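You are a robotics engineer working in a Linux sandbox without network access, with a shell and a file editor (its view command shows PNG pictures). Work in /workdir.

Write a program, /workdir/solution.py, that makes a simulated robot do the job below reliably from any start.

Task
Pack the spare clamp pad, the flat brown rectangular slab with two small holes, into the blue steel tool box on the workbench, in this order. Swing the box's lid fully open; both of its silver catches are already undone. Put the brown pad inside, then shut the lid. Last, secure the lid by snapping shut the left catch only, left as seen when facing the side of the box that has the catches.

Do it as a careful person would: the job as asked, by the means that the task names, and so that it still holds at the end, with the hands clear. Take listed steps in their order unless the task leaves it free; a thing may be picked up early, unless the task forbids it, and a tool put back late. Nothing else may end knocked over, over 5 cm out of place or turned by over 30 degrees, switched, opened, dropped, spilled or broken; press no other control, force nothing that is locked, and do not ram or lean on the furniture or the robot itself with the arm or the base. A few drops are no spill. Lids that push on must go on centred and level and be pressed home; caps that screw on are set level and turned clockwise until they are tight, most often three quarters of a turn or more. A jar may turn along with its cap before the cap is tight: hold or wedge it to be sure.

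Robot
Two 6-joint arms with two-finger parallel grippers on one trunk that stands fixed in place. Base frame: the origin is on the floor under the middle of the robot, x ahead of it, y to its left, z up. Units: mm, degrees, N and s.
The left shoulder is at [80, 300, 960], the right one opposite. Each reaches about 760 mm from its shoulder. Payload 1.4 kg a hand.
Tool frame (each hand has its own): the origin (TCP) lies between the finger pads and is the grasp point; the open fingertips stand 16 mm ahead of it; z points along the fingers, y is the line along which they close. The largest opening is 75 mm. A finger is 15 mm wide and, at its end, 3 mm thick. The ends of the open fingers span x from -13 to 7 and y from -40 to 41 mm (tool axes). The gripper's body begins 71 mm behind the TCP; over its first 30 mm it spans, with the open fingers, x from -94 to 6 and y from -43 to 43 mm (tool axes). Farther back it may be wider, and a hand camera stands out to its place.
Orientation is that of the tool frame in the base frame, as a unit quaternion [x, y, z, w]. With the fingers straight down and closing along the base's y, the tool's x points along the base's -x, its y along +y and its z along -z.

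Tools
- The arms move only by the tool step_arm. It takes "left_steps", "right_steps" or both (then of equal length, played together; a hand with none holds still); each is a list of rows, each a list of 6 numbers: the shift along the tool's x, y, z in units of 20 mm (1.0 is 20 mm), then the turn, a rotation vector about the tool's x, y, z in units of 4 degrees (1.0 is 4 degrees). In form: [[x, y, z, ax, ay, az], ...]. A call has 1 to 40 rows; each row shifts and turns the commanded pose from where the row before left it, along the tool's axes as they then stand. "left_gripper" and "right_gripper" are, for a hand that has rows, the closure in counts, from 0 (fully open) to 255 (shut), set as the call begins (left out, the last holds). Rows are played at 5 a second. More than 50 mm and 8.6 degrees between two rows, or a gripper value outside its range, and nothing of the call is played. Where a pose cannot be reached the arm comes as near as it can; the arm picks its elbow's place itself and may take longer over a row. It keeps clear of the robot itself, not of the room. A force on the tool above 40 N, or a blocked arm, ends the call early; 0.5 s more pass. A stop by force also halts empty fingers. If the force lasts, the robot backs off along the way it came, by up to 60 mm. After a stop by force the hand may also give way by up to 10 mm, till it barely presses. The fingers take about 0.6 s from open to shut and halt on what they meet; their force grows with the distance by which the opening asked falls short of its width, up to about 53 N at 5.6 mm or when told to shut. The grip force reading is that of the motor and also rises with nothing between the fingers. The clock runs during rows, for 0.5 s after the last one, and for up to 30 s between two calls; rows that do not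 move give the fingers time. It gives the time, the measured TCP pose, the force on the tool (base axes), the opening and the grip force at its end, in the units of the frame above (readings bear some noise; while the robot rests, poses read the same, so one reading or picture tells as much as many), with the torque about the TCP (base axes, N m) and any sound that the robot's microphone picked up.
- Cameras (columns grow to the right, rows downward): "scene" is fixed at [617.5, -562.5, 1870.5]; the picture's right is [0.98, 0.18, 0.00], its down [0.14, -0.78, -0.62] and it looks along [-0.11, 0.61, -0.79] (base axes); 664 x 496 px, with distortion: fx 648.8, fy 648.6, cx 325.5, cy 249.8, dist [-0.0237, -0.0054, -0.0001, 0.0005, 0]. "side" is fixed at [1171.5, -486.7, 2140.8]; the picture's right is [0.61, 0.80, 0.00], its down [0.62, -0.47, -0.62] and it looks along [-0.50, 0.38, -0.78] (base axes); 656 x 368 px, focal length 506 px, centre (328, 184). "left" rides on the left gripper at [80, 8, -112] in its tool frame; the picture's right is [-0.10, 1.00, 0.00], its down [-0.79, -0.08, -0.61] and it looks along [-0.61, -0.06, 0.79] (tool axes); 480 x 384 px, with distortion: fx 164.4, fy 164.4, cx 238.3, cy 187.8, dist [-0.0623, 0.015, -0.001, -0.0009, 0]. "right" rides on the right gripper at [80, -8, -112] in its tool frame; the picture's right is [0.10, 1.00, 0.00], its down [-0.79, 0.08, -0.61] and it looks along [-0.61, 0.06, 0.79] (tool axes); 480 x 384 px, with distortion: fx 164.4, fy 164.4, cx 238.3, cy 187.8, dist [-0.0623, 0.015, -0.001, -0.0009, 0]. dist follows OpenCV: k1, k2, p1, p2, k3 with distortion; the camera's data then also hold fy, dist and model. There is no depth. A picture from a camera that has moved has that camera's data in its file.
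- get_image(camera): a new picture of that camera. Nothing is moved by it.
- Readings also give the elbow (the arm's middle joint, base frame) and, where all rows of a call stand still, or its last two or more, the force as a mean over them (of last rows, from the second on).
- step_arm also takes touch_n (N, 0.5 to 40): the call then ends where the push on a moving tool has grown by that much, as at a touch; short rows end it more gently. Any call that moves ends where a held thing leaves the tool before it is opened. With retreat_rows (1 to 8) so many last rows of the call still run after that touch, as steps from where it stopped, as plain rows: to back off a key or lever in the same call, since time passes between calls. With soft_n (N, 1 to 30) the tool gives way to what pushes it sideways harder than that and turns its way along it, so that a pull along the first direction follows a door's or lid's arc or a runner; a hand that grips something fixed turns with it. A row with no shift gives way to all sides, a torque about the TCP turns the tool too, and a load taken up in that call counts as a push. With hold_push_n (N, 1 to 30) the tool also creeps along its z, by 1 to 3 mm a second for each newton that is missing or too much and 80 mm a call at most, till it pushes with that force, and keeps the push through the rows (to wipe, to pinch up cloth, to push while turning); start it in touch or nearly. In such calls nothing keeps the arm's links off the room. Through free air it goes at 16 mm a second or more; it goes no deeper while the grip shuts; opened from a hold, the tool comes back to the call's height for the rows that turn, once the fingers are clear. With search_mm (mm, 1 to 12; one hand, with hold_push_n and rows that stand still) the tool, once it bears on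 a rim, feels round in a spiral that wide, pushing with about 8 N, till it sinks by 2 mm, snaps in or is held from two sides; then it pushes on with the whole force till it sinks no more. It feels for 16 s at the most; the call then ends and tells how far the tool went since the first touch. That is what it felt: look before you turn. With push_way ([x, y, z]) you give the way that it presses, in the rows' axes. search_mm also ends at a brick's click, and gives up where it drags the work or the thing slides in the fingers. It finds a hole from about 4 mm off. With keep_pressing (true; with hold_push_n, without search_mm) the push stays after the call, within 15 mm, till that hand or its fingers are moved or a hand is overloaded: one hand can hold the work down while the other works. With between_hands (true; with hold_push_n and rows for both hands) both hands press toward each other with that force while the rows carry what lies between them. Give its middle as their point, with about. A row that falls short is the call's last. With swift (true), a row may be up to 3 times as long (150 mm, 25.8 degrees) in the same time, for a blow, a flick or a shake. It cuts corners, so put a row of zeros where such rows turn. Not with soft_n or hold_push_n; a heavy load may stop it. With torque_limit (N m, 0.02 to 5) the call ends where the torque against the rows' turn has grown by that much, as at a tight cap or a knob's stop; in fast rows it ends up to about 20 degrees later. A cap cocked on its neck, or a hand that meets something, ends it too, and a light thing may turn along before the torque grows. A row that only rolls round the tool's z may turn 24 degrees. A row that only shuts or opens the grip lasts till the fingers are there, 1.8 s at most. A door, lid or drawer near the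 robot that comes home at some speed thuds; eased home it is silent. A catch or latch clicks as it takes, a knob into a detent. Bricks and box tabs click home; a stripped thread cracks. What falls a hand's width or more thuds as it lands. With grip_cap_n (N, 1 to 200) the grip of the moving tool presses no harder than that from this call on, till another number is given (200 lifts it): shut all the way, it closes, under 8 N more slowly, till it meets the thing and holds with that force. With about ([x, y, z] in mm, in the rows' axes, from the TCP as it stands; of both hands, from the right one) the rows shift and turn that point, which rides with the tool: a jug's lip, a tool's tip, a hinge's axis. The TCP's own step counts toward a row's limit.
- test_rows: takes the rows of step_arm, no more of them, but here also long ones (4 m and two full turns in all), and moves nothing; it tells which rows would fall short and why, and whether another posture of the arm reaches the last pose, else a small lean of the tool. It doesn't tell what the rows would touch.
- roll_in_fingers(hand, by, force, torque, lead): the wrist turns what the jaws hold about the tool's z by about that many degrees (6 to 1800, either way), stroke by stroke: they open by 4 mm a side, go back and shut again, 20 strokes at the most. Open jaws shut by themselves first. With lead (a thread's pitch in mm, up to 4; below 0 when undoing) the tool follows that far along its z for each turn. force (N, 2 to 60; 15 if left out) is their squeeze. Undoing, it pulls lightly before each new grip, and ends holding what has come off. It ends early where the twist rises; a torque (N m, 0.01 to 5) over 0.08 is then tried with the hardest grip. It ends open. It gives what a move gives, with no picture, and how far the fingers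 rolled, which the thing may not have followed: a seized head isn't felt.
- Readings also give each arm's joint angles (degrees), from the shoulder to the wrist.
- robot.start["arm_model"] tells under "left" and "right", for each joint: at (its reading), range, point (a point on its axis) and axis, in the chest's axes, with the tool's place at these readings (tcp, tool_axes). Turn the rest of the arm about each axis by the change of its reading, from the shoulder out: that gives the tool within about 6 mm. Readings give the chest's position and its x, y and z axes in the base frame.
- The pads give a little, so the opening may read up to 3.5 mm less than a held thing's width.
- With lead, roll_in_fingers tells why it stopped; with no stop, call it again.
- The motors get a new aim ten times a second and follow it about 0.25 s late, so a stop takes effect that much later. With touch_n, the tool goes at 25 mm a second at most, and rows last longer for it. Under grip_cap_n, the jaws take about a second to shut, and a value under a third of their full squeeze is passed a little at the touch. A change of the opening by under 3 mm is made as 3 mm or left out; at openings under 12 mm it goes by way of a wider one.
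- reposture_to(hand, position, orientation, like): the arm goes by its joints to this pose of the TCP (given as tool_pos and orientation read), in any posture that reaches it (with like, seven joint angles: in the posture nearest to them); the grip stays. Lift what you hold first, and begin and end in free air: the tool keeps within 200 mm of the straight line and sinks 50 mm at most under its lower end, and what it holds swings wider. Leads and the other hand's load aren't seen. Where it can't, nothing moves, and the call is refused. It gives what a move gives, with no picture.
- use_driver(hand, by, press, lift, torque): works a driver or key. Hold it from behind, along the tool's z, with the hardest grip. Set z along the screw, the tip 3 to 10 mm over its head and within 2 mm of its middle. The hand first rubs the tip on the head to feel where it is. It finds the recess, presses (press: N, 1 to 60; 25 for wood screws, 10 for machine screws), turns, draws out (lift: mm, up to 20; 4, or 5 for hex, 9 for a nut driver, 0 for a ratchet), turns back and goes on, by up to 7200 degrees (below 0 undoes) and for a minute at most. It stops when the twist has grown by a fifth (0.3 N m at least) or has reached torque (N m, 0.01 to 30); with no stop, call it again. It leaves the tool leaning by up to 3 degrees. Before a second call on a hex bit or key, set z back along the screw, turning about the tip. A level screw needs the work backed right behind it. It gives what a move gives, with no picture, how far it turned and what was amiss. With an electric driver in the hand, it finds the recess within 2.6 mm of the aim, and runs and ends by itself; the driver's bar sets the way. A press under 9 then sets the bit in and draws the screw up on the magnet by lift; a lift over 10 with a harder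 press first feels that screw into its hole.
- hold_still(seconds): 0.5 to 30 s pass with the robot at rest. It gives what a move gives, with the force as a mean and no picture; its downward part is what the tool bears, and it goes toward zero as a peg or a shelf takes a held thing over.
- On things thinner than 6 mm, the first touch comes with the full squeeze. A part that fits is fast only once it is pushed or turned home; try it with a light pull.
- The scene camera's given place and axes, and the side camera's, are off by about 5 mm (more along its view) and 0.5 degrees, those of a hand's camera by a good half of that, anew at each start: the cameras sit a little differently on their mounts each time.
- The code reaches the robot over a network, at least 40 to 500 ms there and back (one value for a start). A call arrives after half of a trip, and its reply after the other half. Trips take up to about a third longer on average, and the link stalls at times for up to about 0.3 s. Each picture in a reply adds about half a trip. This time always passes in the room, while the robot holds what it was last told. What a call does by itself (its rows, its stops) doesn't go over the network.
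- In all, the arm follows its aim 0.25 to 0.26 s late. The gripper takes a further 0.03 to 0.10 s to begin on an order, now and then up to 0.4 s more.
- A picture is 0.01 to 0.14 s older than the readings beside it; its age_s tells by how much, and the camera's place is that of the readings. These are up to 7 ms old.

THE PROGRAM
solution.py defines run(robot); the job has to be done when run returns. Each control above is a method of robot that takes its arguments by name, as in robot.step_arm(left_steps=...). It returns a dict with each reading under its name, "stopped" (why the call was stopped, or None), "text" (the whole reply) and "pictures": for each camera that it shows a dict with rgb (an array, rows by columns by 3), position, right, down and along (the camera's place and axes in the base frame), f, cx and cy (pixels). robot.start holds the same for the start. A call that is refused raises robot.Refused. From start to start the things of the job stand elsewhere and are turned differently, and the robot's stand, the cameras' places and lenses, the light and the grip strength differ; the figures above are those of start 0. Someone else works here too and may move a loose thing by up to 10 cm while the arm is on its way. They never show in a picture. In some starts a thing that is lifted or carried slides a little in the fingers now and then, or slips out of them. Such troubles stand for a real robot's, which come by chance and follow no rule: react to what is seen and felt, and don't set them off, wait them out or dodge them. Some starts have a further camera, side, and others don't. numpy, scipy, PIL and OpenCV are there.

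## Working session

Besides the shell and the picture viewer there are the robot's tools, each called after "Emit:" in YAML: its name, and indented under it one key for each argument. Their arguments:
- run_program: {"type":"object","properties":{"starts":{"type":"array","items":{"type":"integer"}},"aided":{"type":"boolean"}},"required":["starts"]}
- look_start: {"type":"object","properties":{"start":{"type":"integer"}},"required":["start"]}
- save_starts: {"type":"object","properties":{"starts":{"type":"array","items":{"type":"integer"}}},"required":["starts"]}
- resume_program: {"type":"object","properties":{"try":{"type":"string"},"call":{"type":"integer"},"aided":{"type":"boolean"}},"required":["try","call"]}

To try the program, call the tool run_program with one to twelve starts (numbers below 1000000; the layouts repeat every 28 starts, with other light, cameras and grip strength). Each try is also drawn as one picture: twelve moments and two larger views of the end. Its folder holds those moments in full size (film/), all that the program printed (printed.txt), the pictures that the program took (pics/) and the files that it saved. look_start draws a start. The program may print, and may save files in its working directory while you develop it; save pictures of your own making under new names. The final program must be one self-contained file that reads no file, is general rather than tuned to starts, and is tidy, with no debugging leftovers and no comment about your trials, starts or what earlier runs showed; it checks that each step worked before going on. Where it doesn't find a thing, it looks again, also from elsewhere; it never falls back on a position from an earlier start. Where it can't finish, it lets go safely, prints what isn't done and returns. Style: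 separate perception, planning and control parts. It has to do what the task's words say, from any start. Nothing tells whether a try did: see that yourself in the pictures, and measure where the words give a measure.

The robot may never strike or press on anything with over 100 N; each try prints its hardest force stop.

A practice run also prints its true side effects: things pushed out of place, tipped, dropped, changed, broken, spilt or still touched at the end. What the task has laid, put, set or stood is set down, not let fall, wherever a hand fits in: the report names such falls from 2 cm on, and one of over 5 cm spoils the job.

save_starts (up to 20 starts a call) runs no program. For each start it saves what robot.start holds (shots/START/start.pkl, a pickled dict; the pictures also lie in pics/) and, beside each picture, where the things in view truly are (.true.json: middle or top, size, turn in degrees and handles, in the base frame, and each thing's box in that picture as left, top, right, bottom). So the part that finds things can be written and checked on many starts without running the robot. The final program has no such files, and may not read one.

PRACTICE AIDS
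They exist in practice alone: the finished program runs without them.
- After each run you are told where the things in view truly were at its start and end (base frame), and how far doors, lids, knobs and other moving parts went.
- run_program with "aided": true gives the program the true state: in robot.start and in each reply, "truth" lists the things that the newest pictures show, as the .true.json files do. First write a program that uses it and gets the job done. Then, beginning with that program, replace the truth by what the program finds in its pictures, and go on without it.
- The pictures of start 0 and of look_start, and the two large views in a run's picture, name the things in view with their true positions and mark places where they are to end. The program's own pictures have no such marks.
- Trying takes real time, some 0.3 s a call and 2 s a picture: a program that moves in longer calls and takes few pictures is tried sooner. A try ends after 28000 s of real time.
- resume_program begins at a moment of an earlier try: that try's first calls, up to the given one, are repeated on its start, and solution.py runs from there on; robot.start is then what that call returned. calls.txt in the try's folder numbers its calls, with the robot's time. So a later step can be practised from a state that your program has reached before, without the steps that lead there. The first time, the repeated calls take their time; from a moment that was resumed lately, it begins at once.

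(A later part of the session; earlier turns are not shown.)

```bash
cd /workdir && cat src/a_model.py src/z_debug.py; cat dev/tr.sh
```

```text
"""Pack the spare clamp pad into the blue tool box, shut the lid and snap the left catch.

Parts: models (frames, arms, shapes), perception, planning, control and the job itself.
Units are mm and degrees. A pose is a 4 x 4 matrix; most helpers also take stacks of them.
"""
import collections
import itertools

import cv2
import numpy as np
from scipy.spatial.transform import Rotation

# ======================================================================================
# Models: frames
# ======================================================================================

X, Y, Z = 0, 1, 2


def turn(axis, degrees):
    angle = np.radians(degrees)
    i, j = (axis + 1) % 3, (axis + 2) % 3
    pose = np.zeros(np.shape(angle) + (4, 4))
    pose[..., axis, axis] = pose[..., 3, 3] = 1
    pose[..., i, i] = pose[..., j, j] = np.cos(angle)
    pose[..., j, i] = np.sin(angle)
    pose[..., i, j] = -np.sin(angle)
    return pose


def shift(x, y, z):
    offset = np.stack(np.broadcast_arrays(x, y, z), -1)
    pose = np.zeros(offset.shape[:-1] + (4, 4)) + np.eye(4)
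    pose[..., :3, 3] = offset
    return pose


def make_pose(rotation, position):
    pose = shift(*position)
    pose[:3, :3] = rotation.as_matrix()
    return pose


def twist(vector):
    """The pose for a shift and a rotation vector."""
    return make_pose(Rotation.from_rotvec(vector[3:], degrees=True), vector[:3])


def untwist(pose):
    return np.r_[pose[:3, 3], Rotation.from_matrix(pose[:3, :3]).as_rotvec(degrees=True)]


def inv(pose):
    return np.linalg.inv(pose)


def apply(pose, points):
    points = np.asarray(points, float)
    if points.ndim == 1:
        return pose[..., :3, :3] @ points + pose[..., :3, 3]
    return points @ np.swapaxes(pose[..., :3, :3], -1, -2) + pose[..., None, :3, 3]


def norm(vectors):
    return np.sqrt(np.square(vectors).sum(-1))


def separation(a, b):
    """How far apart two poses are, a degree counting as a millimetre."""
    way = untwist(inv(a) @ b)
    return max(norm(way[:3]), norm(way[3:]))


def ramp(value, low, high):
    return np.clip((value - low) / (high - low), 0, 1)


def combinations(*axes):
    """One flat array per axis that together list every combination of the values."""
    return [a.ravel() for a in np.meshgrid(*axes, indexing="ij")]


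def line(start, end, mm=8.0, degrees=3.0):
    """Poses along the straight way from start (left out) to end."""
    way = untwist(inv(start) @ end)
    count = int(np.ceil(max(norm(way[:3]) / mm, norm(way[3:]) / degrees, 1)))
    return np.array([start @ twist(way * (i + 1) / count) for i in range(count)])


def aim(yaw, pitch, roll=0.0):
    """Fingers toward yaw and pitched below the horizon; at roll 0 the camera hangs underneath."""
    return turn(Z, yaw) @ turn(Y, 90 + np.asarray(pitch)) @ turn(Z, roll)


class Block:
    """A cuboid given by two opposite corners in a frame."""

    def __init__(self, low, high, pose=np.eye(4)):
        self.low, self.high, self.pose = np.array(low, float), np.array(high, float), pose

    def at(self, pose):
        return Block(self.low, self.high, pose @ self.pose)

    def grown(self, margin):
        return Block(self.low - margin, self.high + margin, self.pose)

    def corners(self):
        return apply(self.pose, list(itertools.product(*zip(self.low, self.high))))

    def distance(self, points):
        local = apply(inv(self.pose), points)
        return norm(local - np.clip(local, self.low, self.high))

    def entry(self, eye, rays):
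        """The multiple of each ray at which it enters the block; infinite for a miss."""
        origin = apply(inv(self.pose), eye)
        along = rays @ self.pose[:3, :3] + 1e-12
        a, b = (self.low - origin) / along, (self.high - origin) / along
        first, last = np.minimum(a, b).max(-1), np.maximum(a, b).min(-1)
        return np.where((first < last) & (first > 0), first, np.inf)

    def edges(self):
        """Each edge's two ends and the normals of its two faces, in the block's frame."""
        bounds = np.array([self.low, self.high])
        for axis, i, j in itertools.product(range(3), range(2), range(2)):
            u, v = (axis + 1) % 3, (axis + 2) % 3
            ends = bounds.copy()
            ends[:, u], ends[:, v] = bounds[i, u], bounds[j, v]
            yield ends, np.eye(3)[[u, v]] * [[2 * i - 1], [2 * j - 1]]


# ======================================================================================
# Models: the things
# ======================================================================================

BENCH_HEIGHT = 900.0
BENCH = Block((330, -1500, -400), (1500, 1500, 0))

# Box frame: origin in the middle of the bottom, y from the catches to the hinge, z up.
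# Facing the catches, x runs to the right. The lid's parts are given as they lie when it is shut.
BODY = Block((-190, -95, 0), (190, 95, 125))
LID = Block((-190, -95, 125), (190, 95, 155))
SHUT_BOX = Block(BODY.low, LID.high)
FLOOR_HEIGHT = 3.0
INSIDE = Block((-187, -92, FLOOR_HEIGHT), (187, 92, 125))
WALLS = [Block((-190, -95, 0), (190, -92, 125)), Block((-190, 92, 0), (190, 95, 125)),
         Block((-190, -95, 0), (-187, 95, 125)), Block((187, -95, 0), (190, 95, 125))]
TAB = Block((-35, -117, 140), (35, -95, 146))
HANDLE = Block((-67, -9, 155), (67, 9, 189))
STUDS = [Block((x - 4, -110, 131), (x + 4, -95, 141)) for x in (-110, 110)]
HINGE = shift(0, 98, 124)
LID_OPEN = 100.0

# Catch frame: origin at the pivot; the lever points along z and stands upright when it is shut.
CATCH_PIVOT = shift(-110, -95, 89)
CATCH_FIN = Block((-17, -26, 8), (-7, -3, 60))
CATCH_PARTS = [CATCH_FIN, Block((-14, -10, -7), (8, 0, 7)), Block((-8, -10, 52), (8, -3, 60))]
CATCH_OPEN = 80.0
MIRROR = np.diag([-1.0, 1, 1, 1])

PAD = Block((-60, -31, -9), (60, 31, 9))
PAD_WIDTH = 62.0
PROPPED_TILT = np.degrees(PAD.high[Z] / BODY.high[Y])  # of a box whose front rests on the pad


def box_pose(x, y, yaw, tilt, bench):
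    """The box rests on its rear edge; its front may be propped up."""
    rear = shift(0, BODY.high[Y], 0)
    return shift(x, y, bench) @ turn(Z, yaw) @ rear @ turn(X, -tilt) @ inv(rear)


def lid_frame(box, angle):
    return box @ HINGE @ turn(X, -np.asarray(angle)) @ inv(HINGE)


def catch_frame(box, angle):
    """Frame of the left catch; give box @ MIRROR for the right one."""
    return box @ CATCH_PIVOT @ turn(Y, -np.asarray(angle))


# ======================================================================================
# Models: the arms
# ======================================================================================

SIDES = {"left": 1, "right": -1}
UPPER_ARM, FOREARM, FOREARM_BEND, WRIST_LINK = 264.0, 252.3, 13.76, 74.0
WRIST_TO_TCP = shift(43.8, 0, 166.5)
JOINT_LOW = np.array([-100.0, -70, 28, -84, 14, -113])
JOINT_HIGH = np.array([100.0, 110, 165, 84, 166, 113])
JOINT_STIFFNESS = np.array([80, 80, 80, 18, 30, 15]) * 1e3  # N mm per radian
FULL_OPENING = 75.0
TRUNK = [Block((-150, -420, 0), (130, 420, 975)), Block((-100, -60, 0), (60, 60, 2000))]
GRIPPER, HAND_CAMERA = Block((-100, -50, -100), (10, 50, 16)), Block((0, -28, -141), (107, 28, -101))
WRIST, FOREARM_BLOCK = Block((-102, -44, -80), (40, 44, 70)), Block((-97, -45, -48), (45, 45, FOREARM + 40))

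# Finger outline in the tool frame as rows of (x, distance from the gripping face, z).
FINGER_BACK = np.array([(7.4, 1.9, 13), (7.9, 3.3, 4), (7.9, 4.8, -5), (8.0, 6.4, -14),
                        (8.4, 9.5, -23), (8.4, 13.2, -32), (8.4, 17.0, -41), (8.6, 20.5, -50)])
FINGER_BLADE = np.array([(-6.8, -0.3, 11), (-14.8, -0.4, 2), (-22.1, -0.3, -8), (-31.4, 0.3, -18)])
FINGER_END = np.array([(7.4, 0, 14.0), (-3, 0, 15.0), (-7, 0, 12.0)])
SHUT_FINGERTIPS = np.vstack([FINGER_END, FINGER_BLADE, FINGER_BACK, FINGER_BACK * [1, -1, 1]])


def shoulder(hand):
    return shift(60, 300 * SIDES[hand], 960)


def camera_mount(hand):
    s = SIDES[hand]
    axes = [[-0.0978 * s, -0.787, -0.6091], [0.9952, -0.0773 * s, -0.0599 * s], [0, -0.612, 0.7908]]
    return make_pose(Rotation.from_matrix(axes), (80, 8 * s, -112))


class Arm:
    """Kinematics of one arm; offsets and base_error say how it differs from its readings."""

    def __init__(self, hand, offsets=np.zeros(6), base_error=np.zeros(6)):
        self.side, self.offsets = SIDES[hand], offsets
        self.base = shoulder(hand) @ twist(base_error)

    def frames(self, joints):
        """Poses of the elbow, the two wrist joints and the tool."""
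        q = np.moveaxis(joints + self.offsets, -1, 0)
        elbow = (self.base @ turn(Z, -self.side * q[0]) @ shift(20, 0, 0) @ turn(Y, q[1])
                 @ shift(0, 0, UPPER_ARM) @ turn(Y, q[2] - FOREARM_BEND))
        pitch = elbow @ shift(0, 0, FOREARM) @ turn(Y, q[3] + FOREARM_BEND)
        wrist = pitch @ shift(0, 0, WRIST_LINK)
        tool = wrist @ turn(X, self.side * (90 - q[4])) @ turn(Z, -self.side * q[5]) @ WRIST_TO_TCP
        return elbow, pitch, wrist, tool

    def tool(self, joints):
        return self.frames(joints)[-1]

    def strain(self, joints, force):
        """By how many degrees each joint lags its command while the tool exerts a force."""
        levers = (self.tool(joints + np.degrees(1e-4) * np.eye(6)) - self.tool(joints))[:, :3, 3] / 1e-4
        return np.degrees(levers @ force / JOINT_STIFFNESS)

    def joints(self, tool):
        """Joint readings for a tool pose; out of reach, they lie outside the joints' limits."""
        wrist = inv(self.base) @ tool @ inv(WRIST_TO_TCP)
        x, y, z = np.moveaxis(wrist[..., :3, 3], -1, 0)
        swing = np.arctan2(y, x)
        m = turn(Z, -np.degrees(swing)) @ wrist
        pitch = (np.arctan2(m[..., 0, 2], m[..., 2, 2]) + 1) % (2 * np.pi) - 1
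        yaw = -np.arcsin(np.clip(m[..., 1, 2], -1, 1))
        roll = np.arctan2(m[..., 1, 0], m[..., 1, 1])
        out, up = np.hypot(x, y) - 20 - WRIST_LINK * np.sin(pitch), z - WRIST_LINK * np.cos(pitch)
        cosine = (out ** 2 + up ** 2 - UPPER_ARM ** 2 - FOREARM ** 2) / (2 * UPPER_ARM * FOREARM)
        bend = np.arccos(np.clip(cosine, -1, 1))
        lean = np.arctan2(out, up) - np.arctan2(FOREARM * np.sin(bend), UPPER_ARM + FOREARM * np.cos(bend))
        q = np.stack([-self.side * swing, lean, bend, pitch - lean - bend,
                      -self.side * yaw, -self.side * roll], -1)
        return np.degrees(q) + [0, 0, FOREARM_BEND, -FOREARM_BEND, 90, 0] - self.offsets


def joint_slack(joints):
    """Degrees left to the nearest joint limit."""
    return np.minimum(joints - JOINT_LOW, JOINT_HIGH - joints).min(-1)


def finger_balls(opening):
    """Rows of (x, y, z, radius) in the tool frame that cover both fingers."""
    slices = [(12, -7, 2), (6, -12, 2), (-1, -17, 2.5), (-9, -24, 3), (-19, -33, 4.5),
              (-31, -45, 7), (-44, -62, 10), (-59, -95, 13)]
    return np.array([(x, side * (opening / 2 + r - 0.5), z, r) for z, reach, r in slices for side in (-1, 1)
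                     for x in np.linspace(reach + r, 8.5 - r, int((8 - reach) / (1.6 * r + 5)) + 1)])


HAND_BALLS = np.array(
    [(x, y, -81, 18) for x in (-82, -57, -31, -6) for y in (-31, 0, 31)]
    + [(-44, 0, z, 33) for z in (-108, -135, -166)] + [(-82, 0, -100, 16)]
    + [(x, 0, -123, 11) for x in (0, 20, 40, 60)] + [(87, y, -121, 20) for y in (-8, 8)], float)
FOREARM_BALLS = np.array([(0, 0, 0, 48)] + [(-55 * (1 - t), 0, FOREARM * t, 42)
                                            for t in np.linspace(0.1, 1, 7)])
WRIST_BALLS = np.array([(-58, 0, 0, 44), (-52, 0, -38, 38), (0, 0, -37, 40)], float)
PAD_BALLS = np.array([(x, y, 0, 10) for x in np.linspace(-53, 53, 7) for y in (-24, -8, 8, 24)
                      if abs(x) > 50 or abs(y) > 20])


def arm_balls(arm, joints, opening, load=None):
    """Centres and radii of balls that cover an arm; load is the held pad's pose in the tool frame."""
    elbow, _, wrist, tool = arm.frames(joints)
    groups = [(tool, finger_balls(opening)), (tool, HAND_BALLS), (wrist, WRIST_BALLS), (elbow, FOREARM_BALLS)]
    if load is not None:
        groups.append((tool @ load, PAD_BALLS))
    return (np.concatenate([apply(frame, balls[:, :3]) for frame, balls in groups], -2),
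            np.concatenate([balls[:, 3] for _, balls in groups]))




# ---- development only ----
import pickle, os, time
np.set_printoptions(precision=1, suppress=True, linewidth=220)
LOG = []; LINES = []; FITS = []; CLOCK = [0.0]
def _fmt(a):
    if isinstance(a, (float, np.floating)): return '%.2f' % a
    if isinstance(a, np.ndarray) and a.shape == (4, 4): return str(np.r_[a[:3, 3], Rotation.from_matrix(a[:3, :3]).as_euler('ZYX', degrees=True)])
    return str(a)
def trace(*a):
    if a[0] == 'fit':
        _, w, view, parts, matches, agree, surprise, good = a
        px = np.vstack([view.project(apply(w._to_camera(view, p, w.mean), m[0])) for p, m in matches.items()])
        FITS.append((len(LOG) - 1, view.camera, parts, px, agree, good, np.packbits(view.hidden)))
        a = ['fit', view.camera, '+'.join(parts), '%d/%d' % (agree.sum(), len(agree)), 'chi', surprise, 'ok' if good else 'REJECTED']
        if 'box' in parts: a += ['box', w.get('box'), 'lid', w.lid_angle(), 'bench', w.bench()]
        if 'pad' in parts: a += ['pad', w.pad()] + (['slid', w.get('pad')] if w.pad_holder else [])
    LINES.append('[%d %.0fs] ' % (len(LOG) - 1, CLOCK[0]) + ' '.join(_fmt(x) for x in a))
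def truth_line(t):
    t = {x['name']: x for x in (t['things'] if isinstance(t, dict) else t)}; out = []
    for n in 'tool box', 'spare clamp pad':
        if n in t: out += [n[-3:], t[n]['centre'], t[n].get('yaw'), t[n].get('tilt')]
    for n in t:
        if 'now' in t[n] and 'tool box' in n: out += [n[9:], t[n]['now']]
    return ' '.join(map(str, out))
class Rec:
    def __init__(s, r): s.r = r; s.start = r.start; s.Refused = r.Refused; LOG.append(('start', {}, r.start))
    def __getattr__(s, n):
        f = getattr(s.r, n)
        def g(**k):
            o = f(**k); LOG.append((n, k, o)); CLOCK[0] = o.get('clock', CLOCK[0])
            extra = [l for l in o['text'].split('\n') if not l.startswith(('clock', 'left_', 'right_', 'chest', 'taken')) and 'joints allow' not in l and 'stops so far' not in l]
            if extra or o['stopped']: trace('NOTE', o['stopped'], extra)
            if o.get('truth') and n == 'get_image': trace('TRUE', truth_line(o['truth']))
            return o
        return g
if 'run' in globals():
    _run = run
    def run(robot):
        t = time.process_time()
        try: _run(Rec(robot))
        finally:
            trace('cpu', time.process_time() - t)
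            open('trace.txt', 'w').write('\n'.join(LINES) + '\n')
            for n, k, o in LOG:
                for p in o['pictures'].values(): p['jpg'] = cv2.imencode('.jpg', p.pop('rgb'), [1, 97])[1]
            pickle.dump(LOG, open('log.pkl', 'wb')); pickle.dump(FITS, open('fits.pkl', 'wb'))
#!/bin/bash
# tr.sh RUN FROM TO [grep -v pattern]
awk -v a=$2 -v b=$3 '{n=substr($1,2)+0; if(n>=a&&n<=b)print}' /workdir/runs/$1/trace.txt | grep -Ev "${4:-zzzz}" | sed -E 's/ +/ /g; s/\[ /\[/g; s/\.0([],\ ])/\1/g; s/^\[([0-9]+) [0-9]+s\]/\1/; s/\. / /g; s/ catch//g' | cut -c1-150
```

```bash
cd /workdir && cat src/c_planning.py src/c_planning2.py
```

```text
# ======================================================================================
# Planning: clearance and ways through free air
# ======================================================================================

JOINT_MARGIN = 3.0
JOINT_LEVERS = np.array([9.0, 9, 7, 4, 3, 2])
FINGER_COUNT = len(finger_balls(0))


def other(hand):
    return "left" if hand == "right" else "right"


def rest_posture(hand):
    return Arm(hand).joints(shift(340, 400 * SIDES[hand], 1100) @ aim(0, 50))


def above(arm, tools, degrees=5.0):
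    """The tools raised almost straight up by leaning the arm back at its shoulder."""
    return arm.tool(arm.joints(tools) - [0, degrees, 0, 0, 0, 0])


def bench_edge(world):
    """The bench is known to reach at least as near to the robot as the box that stands on it."""
    return BODY.at(world.box()).corners()[:, X].min()


class Room:
    """The obstacles round one arm as the belief has them; the fingers may meet those named in touching."""

    def __init__(self, world, hand, opening=None, load=None, lid_angle=None, touching=(), without=()):
        self.arm = world.arm(hand)
        self.opening = world.opening[hand] if opening is None else opening
        self.load = world.load(hand) if load is None else load
        self.touching, self.edge = touching, bench_edge(world)
        lid_angle = world.lid_angle() if lid_angle is None else lid_angle
        box, bench = world.box(), shift(0, 0, world.bench())
        elbow, _, wrist, tool = world.arm(other(hand)).frames(world.joints[other(hand)])
        parts = {
            "bench": [BENCH.at(bench)],
            "body": [wall.at(box) for wall in WALLS] if lid_angle > 60 else [BODY.at(box)],
            "lid": [part.at(lid_frame(box, lid_angle)) for part in [LID, TAB, HANDLE] + STUDS],
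            "catches": world.catch_blocks(),
            "pad": [PAD.at(world.pad())] if world.pad_anchor is not None and self.load is None else [],
            "trunk": TRUNK,
            "other arm": [GRIPPER.at(tool), HAND_CAMERA.at(tool), WRIST.at(wrist), FOREARM_BLOCK.at(elbow)]}
        self.parts = {name: blocks for name, blocks in parts.items() if name not in without}

    def gaps(self, joints):
        """For each posture, the room round the fingers and their load, and round the rest of the arm."""
        centres, radii = arm_balls(self.arm, joints, self.opening, self.load)
        number = np.arange(len(radii))
        front = (number < FINGER_COUNT) | (number >= len(radii) - (0 if self.load is None else len(PAD_BALLS)))
        gaps = np.full(centres.shape[:-1], 200.0)
        for name, blocks in self.parts.items():
            sizes = np.where(front & (name in self.touching), -200, radii)
            for block in blocks:
                gaps = np.minimum(gaps, block.distance(centres.reshape(-1, 3)).reshape(gaps.shape) - sizes)
        return gaps[..., front].min(-1), gaps[..., radii > 10].min(-1)

    def cost(self, tools, tip_room=0.0):
        """How cramped each option is, given as a row of tool poses; infinite where it can't be done."""
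        joints = self.arm.joints(tools)
        slack = joint_slack(joints).min(-1)
        cost = np.full(len(tools), np.inf)
        for chosen in np.array_split(np.flatnonzero(slack > JOINT_MARGIN), 1 + tools[..., 0, 0].size // 2000):
            if len(chosen):
                tips, arm = (gap.min(-1) for gap in self.gaps(joints[chosen]))
                cramped = 2 * ramp(arm, 25, 5) ** 2 + ramp(slack[chosen], 15, JOINT_MARGIN) ** 2
                cost[chosen] = np.where((tips > tip_room) & (arm > 5), cramped, np.inf)
        return cost

    def _rate_routes(self, corners):
        """The cost of routes given by their corners in joint space. A load should stay over the bench."""
        shares = np.linspace(0, 1, 13)[:, None]
        legs = corners[:, :-1, None] * (1 - shares) + corners[:, 1:, None] * shares
        lengths = norm(np.diff(corners, axis=1) * JOINT_LEVERS)
        gaps = np.minimum(*self.gaps(legs))
        crowding = 6 * ramp(gaps, 45, 0) ** 2 + 20 * np.maximum(0, 4 - gaps)
        if self.load is not None:
            crowding += 10 * ramp((self.arm.tool(legs) @ self.load)[..., X, 3] - self.edge, 45, 0)
        return (lengths * (1 + crowding.mean(-1))).sum(1)

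    def route(self, start, goal):
        """Postures from start to goal that keep well clear of everything, or None."""
        random = np.random.default_rng(0)
        lifts = [np.array([0, -back, fold, 0, 0, 0]) for back, fold in ((3, 0), (12, 0), (24, 0), (24, 22), (45, 35))]
        routes = np.array([[start, start + a, (start + a + goal + b) / 2, goal + b, goal] for a in lifts for b in lifts])
        needed = min(8, np.minimum(*self.gaps(np.array([start, goal]))).min() - 2)
        for attempt in range(40):
            routes[:, 1:-1] = np.clip(routes[:, 1:-1], JOINT_LOW + 6, JOINT_HIGH - 6)
            best = routes[self._rate_routes(routes).argmin()]
            path = np.vstack([np.linspace(a, b, 40)[1:] for a, b in zip(best, best[1:])])
            least = np.minimum(*self.gaps(path)).min()
            if least > 35 or (attempt >= 8 and least > needed):
                return path
            routes = np.repeat(best[None], 16, 0)
            routes[1:, 1:-1] += (random.normal(0, 1, (15, 3, 6)) * random.choice([0, 0, 25, 70], (15, 3, 1))
                                 / JOINT_LEVERS)
        return None


def way_out(world, hand):
    """A tool pose a short way off, up or back, that leads away from what is near the hand."""
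    room, tool = Room(world, hand), world.tool(hand)
    ends = np.array([above(room.arm, tool), tool @ shift(0, 0, -50), above(room.arm, tool @ shift(0, 0, -35), 4)])
    paths = room.arm.joints(np.array([[tool @ twist(share * untwist(inv(tool) @ end)) for share in (0.3, 0.6, 1)]
                                      for end in ends]))
    return ends[(np.minimum(*room.gaps(paths)).clip(max=15) + joint_slack(paths).clip(max=0)).sum(1).argmax()]


# ======================================================================================
# Planning: where to look from, and how to work the lid and the catch
# ======================================================================================

FINGERTIP = shift(0, 0, 13)
LID_AJAR = 24.0


def cheapest(options, cost):
    return options[np.argmin(cost)] if np.isfinite(cost).any() else None


def viewpoint(world, hand, target, distance, bearing, elevation):
    """A tool pose from which the hand's camera looks at target from about that distance and direction."""
    more, aside, steeper, lean = combinations((-40, 0, 50, 100), np.arange(-60, 61, 15), (-20, -10, 0, 10),
                                              (5, 20, 35))
    yaw, pitch = bearing + aside, elevation + steeper
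    tools = aim(yaw, pitch + lean)
    eyes = target - aim(yaw, pitch)[:, :3, Z] * (distance + more)[:, None]
    tools[:, :3, 3] = eyes - apply(tools, camera_mount(hand)[:3, 3])
    wish = (more / 70) ** 2 + (aside / 30) ** 2 + (steeper / 20) ** 2 + ((lean - 20) / 25) ** 2
    return cheapest(tools, Room(world, hand).cost(tools[:, None], tip_room=30) * 2 + wish)


def plan_tab_lift(world, hand):
    """The tool's orientation in the box's frame for lifting the lid with a fingertip under its tab."""
    yaw, pitch, roll = combinations(np.arange(30, 91, 5), (-10, -5, 0, 5, 10), (-95, -85, -75, 75, 85, 95))
    options = aim(yaw, pitch, roll)
    cost = ((yaw - 65) / 40) ** 2 + (pitch / 15) ** 2 + ((np.abs(roll) - 90) / 25) ** 2
    for angle in 0, LID_AJAR:
        room = Room(world, hand, 0, lid_angle=angle, touching=["lid"], without=["other arm"])
        cost += room.cost(np.stack([under_tab(world, options, angle, away) for away in (0, 1)], 1))
    return cheapest(options, cost)


def under_tab(world, orientation, angle, away=0.0):
    """The tool with its tip under the tab of the lid at that angle; away moves it out from there."""
    tip = apply(lid_frame(np.eye(4), angle), (TAB.low[X] + 24, TAB.high[Y] - 10, TAB.low[Z] - 3))
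    return world.box() @ shift(*tip.T) @ shift(-30 * away, -40 * away, 0) @ orientation @ inv(FINGERTIP)


def plan_lid_hold(world, hand):
    """The tool's pose in the lid's frame with the lid's left end loosely between the fingers."""
    radius, swing, way = combinations((120, 140, 160), np.arange(-30, 31, 10), (-90, 90))
    middle = (LID.low[Z] + LID.high[Z]) / 2
    options = shift(LID.low[X] + 10, HINGE[Y, 3] - radius, middle) @ aim(swing, 0, way)
    cost = ((radius - 160) / 50) ** 2 + (swing / 30) ** 2
    for angle in np.linspace(LID_AJAR - 8, LID_OPEN + 3, 6):
        tools = lid_frame(world.box(), angle) @ options
        room = Room(world, hand, 40, lid_angle=angle, touching=["lid", "body"], without=["other arm"])
        cost += room.cost(np.stack([tools, tools @ shift(0, 0, -55)], 1)) / 3
    return cheapest(options, cost)


def plan_catch_push(world, hand):
    """The tool's orientation in the box's frame for pushing the left catch round with a fingertip."""
    yaw, pitch, roll = combinations(np.arange(20, 91, 5), (-10, -5, 0, 5, 10), (-100, -85, -70, 70, 85, 100))
    options = aim(yaw, pitch, roll)
    tools = np.stack([behind_catch(world, options, angle, away)
                      for angle in (CATCH_OPEN + 12, CATCH_OPEN / 2, -10) for away in (0, 1)], 1)
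    room = Room(world, hand, 0, touching=["catches"], without=["other arm"])
    return cheapest(options, room.cost(tools) + ((yaw - 60) / 25) ** 2 + ((pitch + 5) / 15) ** 2
                    + ((np.abs(roll) - 90) / 40) ** 2)


def behind_catch(world, orientation, angle, away=0.0):
    """The tool with its tip behind the fin of the catch at that angle; away moves it out from there."""
    tip = apply(catch_frame(np.eye(4), angle), (CATCH_FIN.low[X] - 3, -11, 46))
    return world.box() @ shift(*tip.T) @ shift(-20 * away, -40 * away, 0) @ orientation @ inv(FINGERTIP)


# ======================================================================================
# Planning: getting the pad into the box
# ======================================================================================

HALF_TURN = turn(Z, 180)
GENTLE_STOW = 13.0

# tool is given in the pad's frame. goal is a pad pose to relay it to, or the tool poses of a nudge in its frame.
Move = collections.namedtuple("Move", "kind hand tool goal")


def pad_grasp(pitch, along):
    """The tool in the pad's frame: fingers across its width, their tips just above what it lies on."""
    tools = aim(0, pitch)
    return shift(along, 0, PAD.low[Z] + 2.5 - apply(tools, FINGER_END)[..., Z].min(-1)) @ tools


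GRASP_PITCH, GRASP_ALONG = combinations((43, 50, 60, 75, 90, 105, 116), (-42, -22, 0, 22, 40))
GRASPS = pad_grasp(GRASP_PITCH, GRASP_ALONG)


def heading(pose):
    return np.degrees(np.arctan2(pose[Y, X], pose[X, X]))


def squared_up(load):
    """The pad's pose in the tool frame once the closing fingers have centred it."""
    along = load[:3, X] * [1, 0, 1] / norm(load[:3, X] * [1, 0, 1])
    across = np.array([0, np.sign(load[Y, Y]), 0])
    return make_pose(Rotation.from_matrix(np.column_stack([along, across, np.cross(along, across)])),
                     load[:3, 3] * [1, 0, 1])


def in_box(world, pad):
    return INSIDE.at(world.box()).distance(pad[:3, 3]) == 0


def laid_flat(world, pad):
    """The pose that the pad takes when it is let go just above the bench or the box's floor."""
    height = world.bench() + PAD.high[Z] + FLOOR_HEIGHT * in_box(world, pad)
    return shift(*pad[:2, 3], height) @ turn(Z, heading(pad))


def pad_overlap(world, pads):
    """How far the pad reaches under the box; negative where it lies clear of it."""
    corners = apply(inv(world.box()) @ pads, PAD.corners())
    return np.minimum.reduce([corners[..., Y].max(-1) - BODY.low[Y], BODY.high[Y] - corners[..., Y].min(-1),
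                              corners[..., X].max(-1) - BODY.low[X], BODY.high[X] - corners[..., X].min(-1)])


def pad_is_pinned(world):
    """Whether the box's front is propped up on the pad."""
    return world.box_is_propped() and pad_overlap(world, world.pad()) > -5


def plan_stowing(world, hand, load):
    """The tool pose for laying the held pad on the box's floor as flat as the arm allows, and its cost.

    The cost is how far the pad's middle then has left to sink, plus penalties for a cramped arm.
    """
    room, random = Room(world, hand, FULL_OPENING, load, without=["other arm", "trunk"]), np.random.default_rng(0)
    low, high = np.array([-150, -50, -180, -35, -35]), np.array([150, 50, 180, 35, 35])

    def rate(options, checked):
        x, y, yaw, pitch, roll = options.T
        pads = turn(Z, yaw) @ turn(Y, pitch) @ turn(X, roll)
        extent = np.abs(pads[:, :3, :3]) @ PAD.high
        tools = world.box() @ shift(x, y, FLOOR_HEIGHT + extent[:, Z]) @ pads @ inv(load)
        joints = room.arm.joints(tools)
        wall_gap = (INSIDE.high[:2] - np.abs(options[:, :2]) - extent[:, :2]).min(1)
        cost = (extent[:, Z] - PAD.high[Z] + 6 * np.maximum(0, 5 - joint_slack(joints))
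                + 0.08 * np.maximum(0, 20 - wall_gap) ** 2)
        best = np.argsort(cost)[:checked]
        tips, arm = room.gaps(joints[best])
        cost = cost[best] + 5 * np.maximum(0, -tips) + 0.03 * np.maximum(0, 22 - arm) ** 2 + 5 * np.maximum(0, 7 - arm)
        return options[best[np.argsort(cost)]], tools[best[cost.argmin()]], cost.min()

    options = random.uniform(low, high, (20000, 5))
    options[:, 3:] *= random.uniform(0, 1, (len(options), 1))
    options, tool, cost = rate(options, 1000)
    for spread in 0.8 ** np.arange(10):
        children = np.repeat(options[:20], 12, 0) + spread * random.normal(0, (12, 8, 10, 5, 5), (20 * 12, 5))
        options, tool, cost = rate(np.vstack([options[:20], np.clip(children, low, high)]), 200)
    return tool, cost


class PadPlanner:
    """Chooses the next move that brings the pad nearer to lying in the box.

    Only a low, outstretched grasp reaches the box's floor, and often only with one of the hands.
    So the pad may first have to be relaid where that hand can take it, or nudged till any hand can.
    """

    def __init__(self, world, clutter):
        self.world, self.clutter = world, clutter
        costs = {hand: np.full(len(GRASPS), np.inf) for hand in SIDES}
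        for hand, grasp in itertools.product(SIDES, np.flatnonzero(GRASP_PITCH <= 50)):
            costs[hand][grasp] = plan_stowing(world, hand, inv(GRASPS[grasp]))[1]
        self.allowed_cost = max(GENTLE_STOW, min(cost.min() for cost in costs.values()) + 5)
        self.stow_costs = {hand: np.where(cost < self.allowed_cost, cost / 3, np.inf) for hand, cost in costs.items()}
        trace("stow costs", *[costs[hand][:10].round() for hand in SIDES])  # DEBUG

    def _final_costs(self, pads):
        return np.min([(self._grasp_costs(hand, pads) + self.stow_costs[hand]).min((-1, -2)) for hand in SIDES], 0)

    def _grasp_costs(self, hand, pads):
        """The cost of each grasp (last axis) on a pad at each pose, as given and turned end for end."""
        tools = np.stack([pads, pads @ HALF_TURN], -3)[..., None, :, :] @ GRASPS
        room = Room(self.world, hand, FULL_OPENING, without=["pad", "other arm"])
        return room.cost(tools.reshape(-1, 1, 4, 4)).reshape(tools.shape[:-2]) + (GRASP_ALONG / 45) ** 2

    def _spots(self):
        """Poses in front of the box at which the pad could lie."""
        x, y, yaw = combinations(np.arange(-145, 146, 22), np.arange(-335, -150, 25), np.arange(-90, 90, 15))
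        spots = box_pose(*self.world.get("box")[:3], 0, self.world.bench()) @ shift(x, y, PAD.high[Z]) @ turn(Z, yaw)
        return spots[(pad_overlap(self.world, spots) < -30) & (spots[:, X, 3] < bench_edge(self.world) + 160)]

    @staticmethod
    def _distances(a, b):
        """How far apart each pad pose of a is from each of b, counting the travel of its ends."""
        aligned = np.abs(a[:, :3, X] @ b[:, :3, X].T).clip(0, 1)
        return norm(a[:, None, :3, 3] - b[None, :, :3, 3]) + 2 * np.degrees(np.arccos(aligned))

    def next_move(self):
        """A move of the kind "stow", "relay" or "nudge", or None."""
        pad = self.world.pad()
        either_way = np.array([np.eye(4), HALF_TURN])[:, None] @ GRASPS
        here = {hand: self._grasp_costs(hand, pad) for hand in SIDES}
        hand = min(SIDES, key=lambda name: (here[name] + self.stow_costs[name]).min())
        grasp = cheapest(either_way.reshape(-1, 4, 4), (here[hand] + self.stow_costs[hand]).ravel())
        if grasp is not None:
            return Move("stow", hand, grasp, None)
        spots = self._spots()
        crowding = 12 * self.clutter.share_under(spots)
        finals = self._final_costs(spots) + crowding
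        trace("spots", len(spots), np.isfinite(finals).sum())  # DEBUG
        if not np.isfinite(finals).any():
            return None

        def remoteness(pads):
            return (self._distances(pads, spots) / 100 + finals).min(1)

        nearer = np.isfinite(finals) | (remoteness(spots) < remoteness(pad[None]) - 0.2)
        worth = np.minimum(finals, 6 + crowding + remoteness(spots)) + self._distances(pad[None], spots)[0] / 300
        moves = []
        for hand in (name for name in SIDES if np.isfinite(here[name]).any()):
            cost = here[hand][:, None, None] + self._grasp_costs(hand, spots[nearer]) + worth[nearer, None, None]
            way, spot, way_there, grasp = np.unravel_index(cost.argmin(), cost.shape)
            if np.isfinite(cost.min()):
                goal = spots[nearer][spot] @ turn(Z, 180 * (way + way_there))
                moves.append((cost.min(), Move("relay", hand, either_way[way, grasp], goal)))
        moves = moves or self._nudges(pad, remoteness)
        return min(moves, key=lambda move: move[0])[1] if moves else None

    def _pushes(self, pad):
        """Frames on the pad's sides with x pointing in, each with the pad's poses while it is pushed there.

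        Pushed square to a side, the pad turns about a fixed point: a pinned corner, if it has one.
        """
        gyration, pinned = 36.0, pad_is_pinned(self.world)
        pin = PAD.corners()[apply(inv(self.world.box()) @ pad, PAD.corners())[:, Y].argmax()] * [1, 1, 0]
        contacts = [(PAD.high[Y], side, offset) for side in (90, 270) for offset in (-48, -28, -10, 10, 28, 48)]
        contacts += [(PAD.high[X], side, offset) for side in (0, 180) for offset in (-20, -6, 6, 20)]
        for (half, side, offset), length in itertools.product(contacts, (14, 24, 38, 55, 75)):
            face = turn(Z, side) @ shift(-half, offset, 0)
            centre = pin if pinned else apply(turn(Z, side), (0, -gyration ** 2 / offset, 0))
            ahead, lever, _ = apply(inv(face), centre)
            if abs(lever) > 40:
                turns = np.sign(lever) * np.degrees(np.linspace(0, length, 4) / np.hypot(ahead, lever))
                yield face, pad @ shift(*centre) @ turn(Z, turns) @ shift(*-centre)

    def _nudges(self, pad, remoteness):
        """For each hand the best push with its shut fingertips."""
        faces, poses = map(np.array, zip(*self._pushes(pad)))
        outcomes = poses[:, -1]
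        tracks = np.concatenate([pad @ faces[:, None] @ shift(-9, 0, 0), poses @ faces[:, None]], 1)
        fine = ((pad_overlap(self.world, poses).max(1) < max(0, pad_overlap(self.world, pad) + 1))
                & (outcomes[:, X, 3] > min(pad[X, 3], bench_edge(self.world) + 35)))
        graspable = np.min([self._grasp_costs(hand, outcomes).min((-1, -2)) for hand in SIDES], 0)
        worth = np.minimum(self._final_costs(outcomes), 1 + np.minimum(graspable, 6) + remoteness(outcomes))
        worth = np.where(fine, worth + 12 * self.clutter.share_under(outcomes), np.inf)
        moves = []
        for hand in SIDES:
            tools = pushing_tools(hand, tracks)
            room = Room(self.world, hand, 0, without=["pad", "other arm"])
            cost = room.cost(tools.reshape(-1, *tools.shape[2:])[:, [0, -1]]).reshape(tools.shape[:2]) + worth
            if np.isfinite(cost).any():
                best = inv(pad) @ tools[np.unravel_index(cost.argmin(), cost.shape)]
                self.expected = {**getattr(self, "expected", {}), hand: outcomes[cost.min(0).argmin()]}  # DEBUG
                moves.append((cost.min(), Move("nudge", hand, best[0], best[1:])))
        return moves


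def pushing_tools(hand, tracks):
    """For several leans of the hand, the tool poses that lead its shut fingertips along each track.

    A track is a row of frames on the pad's side with x pointing into it.
    """
    x, y, _ = tracks[0, 0, :3, 3] - shoulder(hand)[:3, 3]
    leans = [(aside, pitch, 0) for aside in (-35, 0, 35) for pitch in (50, 62, 75)] + [(0, 35, -80), (0, 35, 80)]
    options = []
    for aside, pitch, roll in leans:
        lean = aim(np.degrees(np.arctan2(y, x)) + aside, pitch, roll)
        outline = apply(lean, SHUT_FINGERTIPS)
        bottom = outline[:, Z].min()
        outline = outline[outline[:, Z] < bottom + 14] * [1, 1, 0]
        leading = outline[(tracks[..., :3, X] @ outline.T).argmax(-1)]
        places = tracks[..., :3, 3] - leading + [0, 0, PAD.low[Z] + 4 - bottom]
        options.append(shift(*np.moveaxis(places, -1, 0)) @ lean)
    return np.array(options)
```

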